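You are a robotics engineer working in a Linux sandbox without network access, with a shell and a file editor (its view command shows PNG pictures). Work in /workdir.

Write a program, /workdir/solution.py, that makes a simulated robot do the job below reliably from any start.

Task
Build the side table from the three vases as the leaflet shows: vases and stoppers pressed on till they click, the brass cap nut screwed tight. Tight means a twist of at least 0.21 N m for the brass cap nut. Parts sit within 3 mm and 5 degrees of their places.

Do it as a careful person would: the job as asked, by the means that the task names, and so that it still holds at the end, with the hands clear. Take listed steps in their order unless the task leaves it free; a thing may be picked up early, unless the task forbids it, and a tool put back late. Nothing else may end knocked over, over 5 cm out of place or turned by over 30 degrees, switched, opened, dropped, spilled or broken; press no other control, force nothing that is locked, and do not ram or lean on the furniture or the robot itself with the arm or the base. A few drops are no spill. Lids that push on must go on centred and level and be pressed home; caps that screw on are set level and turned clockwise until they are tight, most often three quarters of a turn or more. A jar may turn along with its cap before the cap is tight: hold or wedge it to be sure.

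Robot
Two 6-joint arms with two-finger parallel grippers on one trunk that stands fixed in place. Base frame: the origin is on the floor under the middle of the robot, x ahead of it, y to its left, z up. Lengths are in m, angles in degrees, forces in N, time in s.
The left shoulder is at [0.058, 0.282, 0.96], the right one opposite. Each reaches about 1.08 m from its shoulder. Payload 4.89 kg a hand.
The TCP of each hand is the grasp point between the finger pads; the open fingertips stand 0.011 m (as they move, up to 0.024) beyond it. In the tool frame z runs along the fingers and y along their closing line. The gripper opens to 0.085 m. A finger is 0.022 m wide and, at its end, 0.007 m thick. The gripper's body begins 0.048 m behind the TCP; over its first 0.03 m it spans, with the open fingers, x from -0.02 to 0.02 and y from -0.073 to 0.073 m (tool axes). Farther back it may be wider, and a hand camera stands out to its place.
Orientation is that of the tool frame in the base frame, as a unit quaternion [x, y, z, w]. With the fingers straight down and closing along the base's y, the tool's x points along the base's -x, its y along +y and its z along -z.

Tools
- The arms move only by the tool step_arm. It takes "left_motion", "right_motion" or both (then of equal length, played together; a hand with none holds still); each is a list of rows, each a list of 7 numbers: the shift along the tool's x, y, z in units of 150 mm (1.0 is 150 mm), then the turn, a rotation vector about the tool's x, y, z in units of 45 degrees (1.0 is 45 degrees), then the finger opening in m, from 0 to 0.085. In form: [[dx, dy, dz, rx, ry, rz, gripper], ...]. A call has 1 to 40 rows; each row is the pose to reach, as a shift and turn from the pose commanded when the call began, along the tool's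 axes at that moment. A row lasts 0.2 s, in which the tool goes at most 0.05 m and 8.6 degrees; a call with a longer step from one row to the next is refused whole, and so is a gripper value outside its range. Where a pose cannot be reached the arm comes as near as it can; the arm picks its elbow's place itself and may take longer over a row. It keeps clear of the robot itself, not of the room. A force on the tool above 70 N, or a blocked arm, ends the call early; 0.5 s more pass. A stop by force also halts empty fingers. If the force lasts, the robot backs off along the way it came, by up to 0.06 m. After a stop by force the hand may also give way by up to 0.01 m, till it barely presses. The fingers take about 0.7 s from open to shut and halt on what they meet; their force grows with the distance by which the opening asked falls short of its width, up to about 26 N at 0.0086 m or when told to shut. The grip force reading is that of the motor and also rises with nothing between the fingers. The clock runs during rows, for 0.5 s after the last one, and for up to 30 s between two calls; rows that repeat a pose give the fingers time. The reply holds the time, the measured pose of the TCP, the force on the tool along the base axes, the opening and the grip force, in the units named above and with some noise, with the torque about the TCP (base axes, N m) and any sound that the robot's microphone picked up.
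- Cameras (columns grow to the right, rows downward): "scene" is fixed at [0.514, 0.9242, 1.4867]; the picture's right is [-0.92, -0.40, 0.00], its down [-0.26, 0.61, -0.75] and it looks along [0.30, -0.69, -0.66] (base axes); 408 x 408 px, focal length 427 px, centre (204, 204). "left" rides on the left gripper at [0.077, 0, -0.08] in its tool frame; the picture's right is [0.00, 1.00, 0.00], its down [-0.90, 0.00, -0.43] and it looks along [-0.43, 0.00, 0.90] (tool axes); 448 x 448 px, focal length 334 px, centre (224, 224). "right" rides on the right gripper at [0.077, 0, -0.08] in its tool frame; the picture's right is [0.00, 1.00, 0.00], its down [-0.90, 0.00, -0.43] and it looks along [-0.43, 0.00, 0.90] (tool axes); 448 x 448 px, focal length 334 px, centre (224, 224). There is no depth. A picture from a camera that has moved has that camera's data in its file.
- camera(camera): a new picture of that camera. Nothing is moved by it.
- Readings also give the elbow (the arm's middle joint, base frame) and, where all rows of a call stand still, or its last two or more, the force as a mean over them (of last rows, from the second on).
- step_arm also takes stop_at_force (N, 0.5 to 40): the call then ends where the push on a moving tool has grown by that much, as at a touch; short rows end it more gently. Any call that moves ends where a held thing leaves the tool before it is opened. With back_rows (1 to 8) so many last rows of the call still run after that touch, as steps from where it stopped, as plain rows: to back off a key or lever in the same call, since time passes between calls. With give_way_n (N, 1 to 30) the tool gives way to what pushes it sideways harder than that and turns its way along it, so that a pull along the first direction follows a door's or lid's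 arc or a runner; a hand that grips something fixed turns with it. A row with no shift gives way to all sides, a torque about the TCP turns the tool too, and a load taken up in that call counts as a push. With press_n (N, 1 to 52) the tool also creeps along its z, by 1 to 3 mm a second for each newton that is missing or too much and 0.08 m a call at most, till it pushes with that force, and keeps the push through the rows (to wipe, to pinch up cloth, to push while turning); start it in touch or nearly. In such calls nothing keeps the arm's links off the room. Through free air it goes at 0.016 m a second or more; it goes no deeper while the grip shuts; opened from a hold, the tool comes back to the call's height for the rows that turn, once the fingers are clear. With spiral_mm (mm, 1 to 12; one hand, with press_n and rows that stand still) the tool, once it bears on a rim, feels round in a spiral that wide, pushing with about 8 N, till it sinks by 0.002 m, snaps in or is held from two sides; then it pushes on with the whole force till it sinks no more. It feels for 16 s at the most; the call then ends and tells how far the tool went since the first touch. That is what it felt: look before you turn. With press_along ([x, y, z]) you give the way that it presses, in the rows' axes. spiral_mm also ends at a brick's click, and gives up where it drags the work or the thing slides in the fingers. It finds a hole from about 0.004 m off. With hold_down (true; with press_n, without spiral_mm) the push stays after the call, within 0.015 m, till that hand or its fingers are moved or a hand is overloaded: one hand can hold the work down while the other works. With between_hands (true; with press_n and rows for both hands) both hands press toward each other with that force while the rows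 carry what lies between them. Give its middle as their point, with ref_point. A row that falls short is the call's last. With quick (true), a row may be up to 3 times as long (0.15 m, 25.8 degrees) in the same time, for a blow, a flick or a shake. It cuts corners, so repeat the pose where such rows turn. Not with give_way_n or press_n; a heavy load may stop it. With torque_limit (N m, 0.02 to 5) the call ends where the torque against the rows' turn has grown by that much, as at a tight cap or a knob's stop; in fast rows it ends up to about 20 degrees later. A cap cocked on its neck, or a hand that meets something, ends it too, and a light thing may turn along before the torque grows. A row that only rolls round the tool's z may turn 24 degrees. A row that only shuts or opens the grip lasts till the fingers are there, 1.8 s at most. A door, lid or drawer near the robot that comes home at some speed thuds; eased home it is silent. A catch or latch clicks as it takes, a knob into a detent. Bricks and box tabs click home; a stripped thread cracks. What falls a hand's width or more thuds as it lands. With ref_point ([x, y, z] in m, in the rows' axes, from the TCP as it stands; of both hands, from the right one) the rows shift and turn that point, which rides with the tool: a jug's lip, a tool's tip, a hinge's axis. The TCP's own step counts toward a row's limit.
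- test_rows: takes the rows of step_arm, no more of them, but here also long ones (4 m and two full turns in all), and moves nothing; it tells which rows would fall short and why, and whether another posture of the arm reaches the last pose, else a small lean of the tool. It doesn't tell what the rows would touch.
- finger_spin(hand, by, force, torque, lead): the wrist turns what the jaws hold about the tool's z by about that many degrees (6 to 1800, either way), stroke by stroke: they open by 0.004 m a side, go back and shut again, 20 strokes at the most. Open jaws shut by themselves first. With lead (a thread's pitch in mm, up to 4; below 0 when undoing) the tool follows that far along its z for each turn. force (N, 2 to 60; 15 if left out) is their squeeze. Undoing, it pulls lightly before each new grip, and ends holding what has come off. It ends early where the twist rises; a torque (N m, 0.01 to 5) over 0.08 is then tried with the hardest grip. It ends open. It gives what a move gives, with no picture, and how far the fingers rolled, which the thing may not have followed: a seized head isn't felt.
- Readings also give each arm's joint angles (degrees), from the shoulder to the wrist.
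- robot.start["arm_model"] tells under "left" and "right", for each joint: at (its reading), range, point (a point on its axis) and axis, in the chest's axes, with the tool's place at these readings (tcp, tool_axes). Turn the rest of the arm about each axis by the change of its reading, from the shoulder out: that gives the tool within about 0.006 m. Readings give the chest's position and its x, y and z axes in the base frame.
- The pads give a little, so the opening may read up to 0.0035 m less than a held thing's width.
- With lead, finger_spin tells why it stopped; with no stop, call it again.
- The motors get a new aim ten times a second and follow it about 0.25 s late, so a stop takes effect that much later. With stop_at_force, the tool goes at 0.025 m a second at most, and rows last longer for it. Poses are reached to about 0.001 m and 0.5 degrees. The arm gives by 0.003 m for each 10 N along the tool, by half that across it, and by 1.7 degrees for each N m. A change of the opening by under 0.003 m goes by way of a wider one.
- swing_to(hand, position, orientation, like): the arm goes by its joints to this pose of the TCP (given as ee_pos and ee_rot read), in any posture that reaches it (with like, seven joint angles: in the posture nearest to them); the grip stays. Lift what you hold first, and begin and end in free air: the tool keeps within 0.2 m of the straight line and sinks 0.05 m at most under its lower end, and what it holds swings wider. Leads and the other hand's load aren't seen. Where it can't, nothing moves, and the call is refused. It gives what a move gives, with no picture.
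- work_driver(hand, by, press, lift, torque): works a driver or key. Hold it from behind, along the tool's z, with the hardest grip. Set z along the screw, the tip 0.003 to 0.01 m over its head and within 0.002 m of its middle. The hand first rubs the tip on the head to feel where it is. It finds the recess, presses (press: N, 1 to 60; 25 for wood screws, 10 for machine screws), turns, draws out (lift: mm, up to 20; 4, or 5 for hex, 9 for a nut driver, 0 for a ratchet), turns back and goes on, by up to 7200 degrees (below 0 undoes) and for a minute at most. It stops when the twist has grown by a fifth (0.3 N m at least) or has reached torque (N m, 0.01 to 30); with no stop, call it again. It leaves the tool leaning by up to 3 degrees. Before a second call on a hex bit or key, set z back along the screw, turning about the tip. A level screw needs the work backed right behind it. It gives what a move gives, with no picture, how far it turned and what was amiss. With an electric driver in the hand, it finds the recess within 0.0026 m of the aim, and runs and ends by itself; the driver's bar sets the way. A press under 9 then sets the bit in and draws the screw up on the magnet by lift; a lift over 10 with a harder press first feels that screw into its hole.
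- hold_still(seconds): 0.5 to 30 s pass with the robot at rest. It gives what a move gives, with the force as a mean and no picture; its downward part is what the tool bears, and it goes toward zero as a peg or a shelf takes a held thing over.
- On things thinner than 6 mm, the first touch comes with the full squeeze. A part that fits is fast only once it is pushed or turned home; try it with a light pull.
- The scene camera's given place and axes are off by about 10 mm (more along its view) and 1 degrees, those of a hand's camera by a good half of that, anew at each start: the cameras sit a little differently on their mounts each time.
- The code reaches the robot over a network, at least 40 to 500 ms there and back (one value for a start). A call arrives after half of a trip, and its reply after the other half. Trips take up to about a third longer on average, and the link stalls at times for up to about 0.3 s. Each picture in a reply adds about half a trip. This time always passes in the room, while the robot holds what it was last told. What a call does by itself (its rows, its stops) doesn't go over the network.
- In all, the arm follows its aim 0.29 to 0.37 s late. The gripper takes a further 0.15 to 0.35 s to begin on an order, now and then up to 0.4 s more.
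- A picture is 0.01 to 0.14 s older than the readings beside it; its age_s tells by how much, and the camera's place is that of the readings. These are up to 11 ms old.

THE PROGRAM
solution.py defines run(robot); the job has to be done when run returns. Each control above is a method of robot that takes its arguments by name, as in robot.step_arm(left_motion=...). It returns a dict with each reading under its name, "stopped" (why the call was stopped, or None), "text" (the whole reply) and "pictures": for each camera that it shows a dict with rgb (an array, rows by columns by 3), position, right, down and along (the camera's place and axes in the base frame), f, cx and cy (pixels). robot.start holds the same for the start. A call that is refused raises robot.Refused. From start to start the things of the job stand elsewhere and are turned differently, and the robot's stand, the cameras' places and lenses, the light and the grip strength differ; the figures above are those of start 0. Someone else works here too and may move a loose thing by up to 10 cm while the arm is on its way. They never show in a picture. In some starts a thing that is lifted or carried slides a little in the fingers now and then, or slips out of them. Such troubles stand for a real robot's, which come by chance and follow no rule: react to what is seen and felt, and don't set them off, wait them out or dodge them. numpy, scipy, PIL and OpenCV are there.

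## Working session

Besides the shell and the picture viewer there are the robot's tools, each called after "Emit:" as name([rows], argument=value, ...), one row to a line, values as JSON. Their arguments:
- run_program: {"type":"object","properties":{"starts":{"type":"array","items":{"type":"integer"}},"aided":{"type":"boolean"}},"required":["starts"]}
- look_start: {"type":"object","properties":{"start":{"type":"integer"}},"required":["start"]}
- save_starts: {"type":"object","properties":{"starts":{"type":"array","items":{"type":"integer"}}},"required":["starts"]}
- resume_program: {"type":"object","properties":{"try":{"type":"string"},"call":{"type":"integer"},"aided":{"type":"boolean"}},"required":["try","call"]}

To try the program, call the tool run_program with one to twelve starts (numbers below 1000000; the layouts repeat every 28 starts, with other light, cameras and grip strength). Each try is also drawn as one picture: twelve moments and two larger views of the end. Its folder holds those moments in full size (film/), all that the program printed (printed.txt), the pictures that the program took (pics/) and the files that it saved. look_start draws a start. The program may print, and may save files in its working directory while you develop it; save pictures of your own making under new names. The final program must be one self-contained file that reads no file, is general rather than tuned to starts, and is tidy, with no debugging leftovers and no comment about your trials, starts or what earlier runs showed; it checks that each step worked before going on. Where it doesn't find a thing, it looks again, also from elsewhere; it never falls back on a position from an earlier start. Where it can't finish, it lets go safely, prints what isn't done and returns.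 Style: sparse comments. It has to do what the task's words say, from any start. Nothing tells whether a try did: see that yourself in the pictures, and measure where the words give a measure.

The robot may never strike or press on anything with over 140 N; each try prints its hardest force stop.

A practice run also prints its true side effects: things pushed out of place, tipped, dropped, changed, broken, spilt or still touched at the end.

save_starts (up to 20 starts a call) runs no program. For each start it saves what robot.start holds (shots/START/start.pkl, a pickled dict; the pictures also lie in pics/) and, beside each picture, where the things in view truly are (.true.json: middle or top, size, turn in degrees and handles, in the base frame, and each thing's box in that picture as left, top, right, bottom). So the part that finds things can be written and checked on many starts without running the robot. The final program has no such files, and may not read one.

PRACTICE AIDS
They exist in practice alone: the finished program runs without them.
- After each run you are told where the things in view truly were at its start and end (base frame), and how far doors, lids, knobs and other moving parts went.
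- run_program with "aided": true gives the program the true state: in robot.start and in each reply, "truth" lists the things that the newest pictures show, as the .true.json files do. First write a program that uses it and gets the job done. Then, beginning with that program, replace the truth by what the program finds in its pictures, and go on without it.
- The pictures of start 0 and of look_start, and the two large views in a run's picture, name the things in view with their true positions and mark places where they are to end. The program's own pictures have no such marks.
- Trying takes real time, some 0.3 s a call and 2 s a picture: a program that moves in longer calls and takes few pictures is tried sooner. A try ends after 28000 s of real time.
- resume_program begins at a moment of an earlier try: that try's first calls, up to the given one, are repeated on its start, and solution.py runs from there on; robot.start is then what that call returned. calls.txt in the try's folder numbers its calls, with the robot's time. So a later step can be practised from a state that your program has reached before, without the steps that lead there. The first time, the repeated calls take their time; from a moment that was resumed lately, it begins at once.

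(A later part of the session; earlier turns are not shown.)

View /tmp/m336.png

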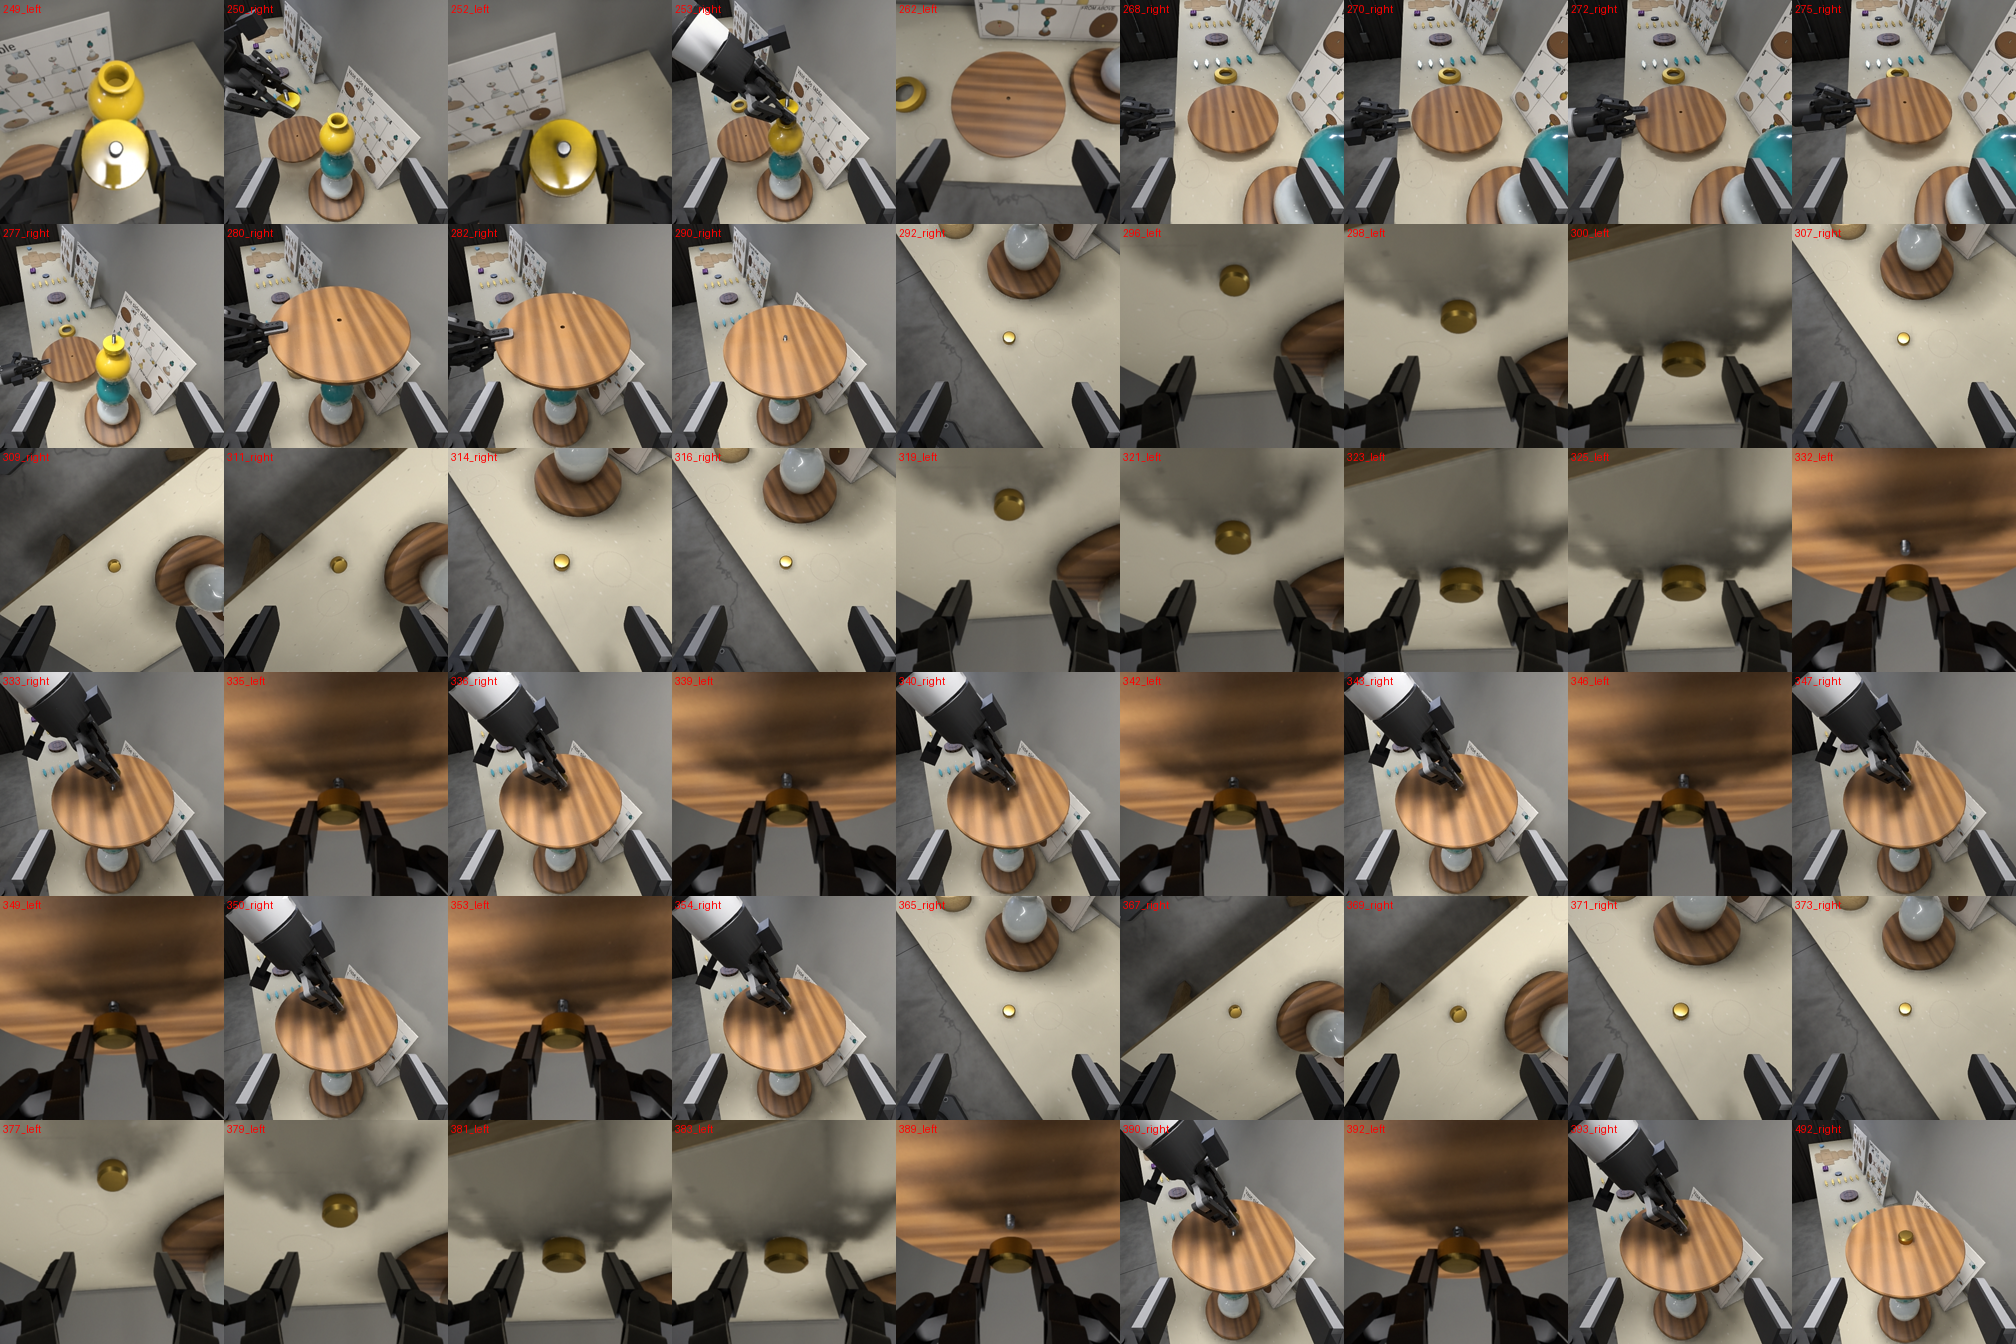

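View /tmp/ends.png

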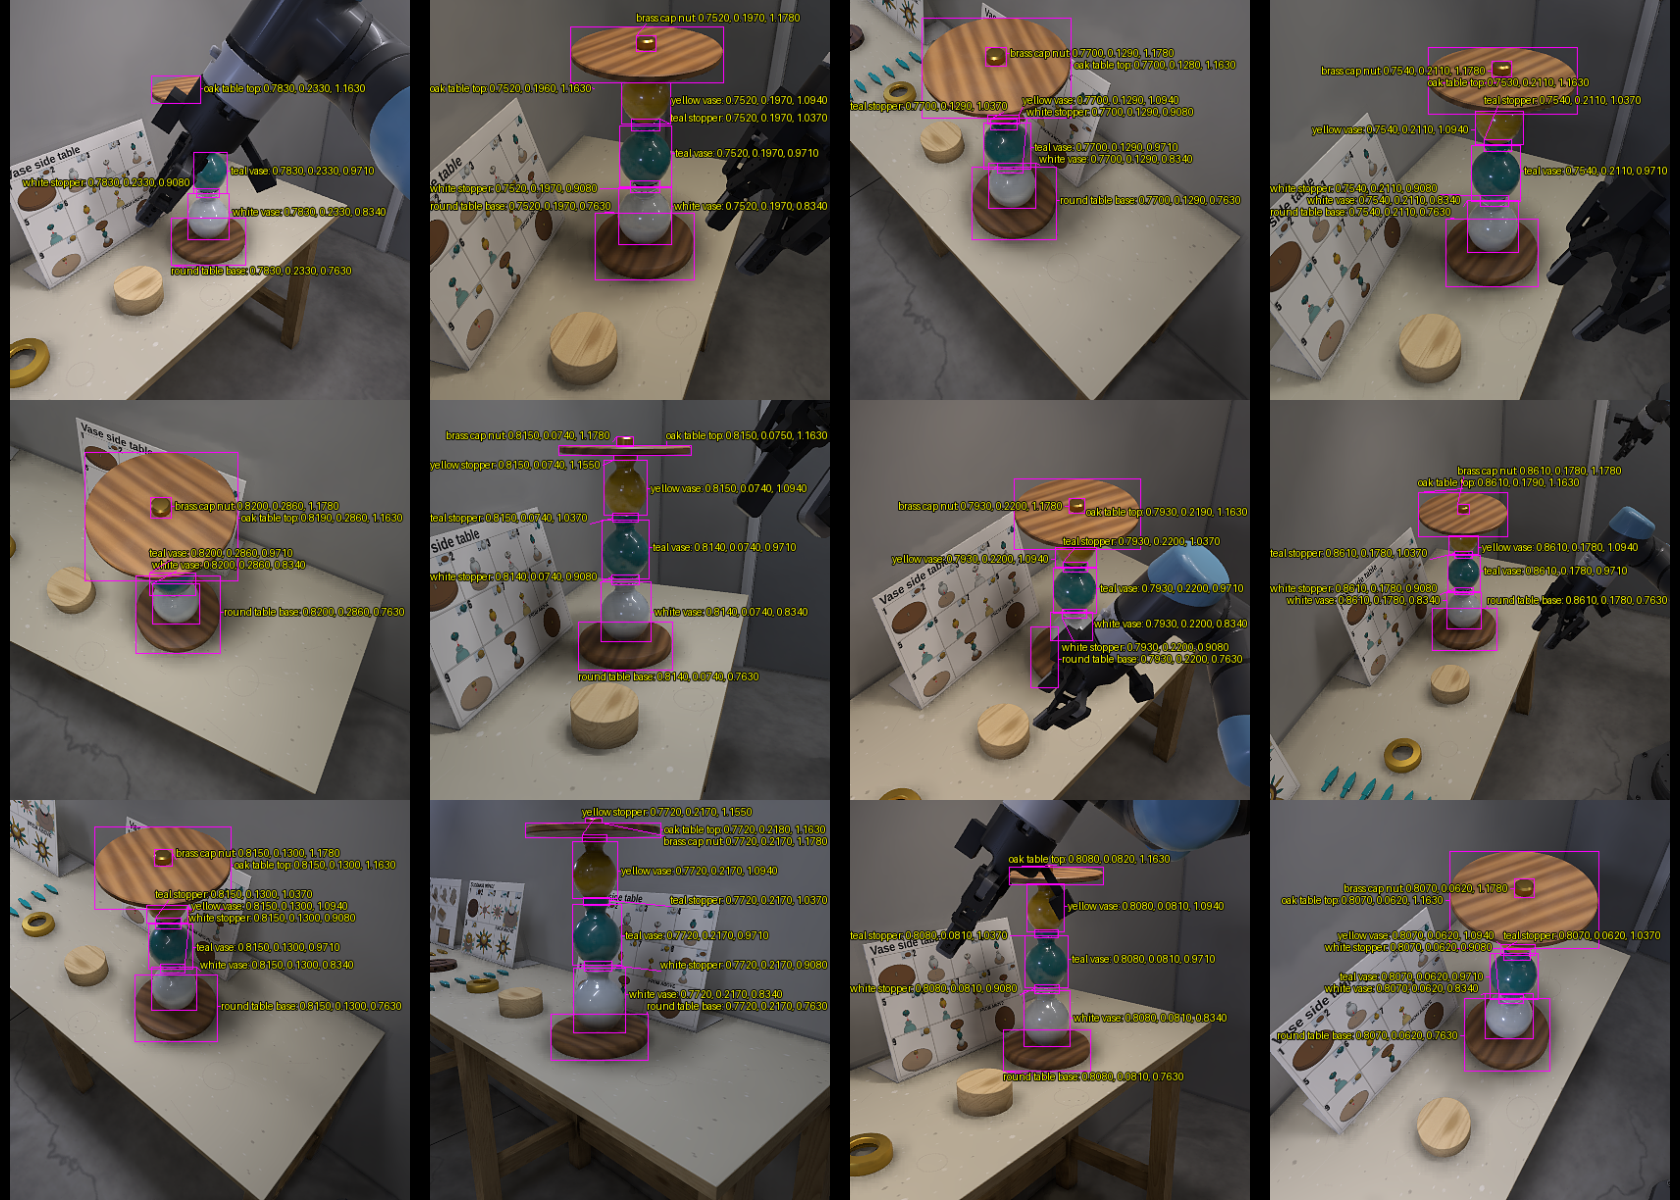

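```bash
cd /workdir && md5sum solution.py runs/045_start343/solution.py runs/043_start320/solution.py; grep -n "#" solution.py; grep -nE "open\(|imwrite|\.save\(|truth|pickle|DEV|note\(" solution.py; cat runs/04[35]_start*/printed.txt | sed 's/^[a-z ]*: //' | sort | uniq -c | sort -rn
```

```text
9112471e62893b55ef29326e10454369  solution.py
9112471e62893b55ef29326e10454369  runs/045_start343/solution.py
9112471e62893b55ef29326e10454369  runs/043_start320/solution.py
16:SURE, LIKELY = 0.55, 0.42  # shares of an outline that a picture bears out
21:GIVE = 0.0006  # m per N
988:    # Getting about
1013:    # Looking
1067:        # Glare can turn any stopper white, so the white one is sought last.
1177:    # Picking up and putting down
1288:    # Fitting
1338:        # The fingers may rest on the part below, so they take hold higher up to press again.
1451:                    # A weak grip slips on the nut before the ample twist is reached.
     23 The side table is built.
     11 it is not where it was
      7 the yellow stopper is nowhere to be seen
      6 it slipped out of the fingers
      6 The cap nut holds a twist of 0.36 N m.
      6 The cap nut holds a twist of 0.35 N m.
      4 The cap nut holds a twist of 0.34 N m.
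      3 The cap nut holds a twist of 0.37 N m.
      2 The cap nut holds a twist of 0.30 N m.
      1 it does not go on
      1 The cap nut holds a twist of 0.45 N m.
      1 The cap nut holds a twist of 0.41 N m.
      1 Stopped: gave up on the yellow stopper. Not fitted: yellow stopper, oak top, cap nut.
```

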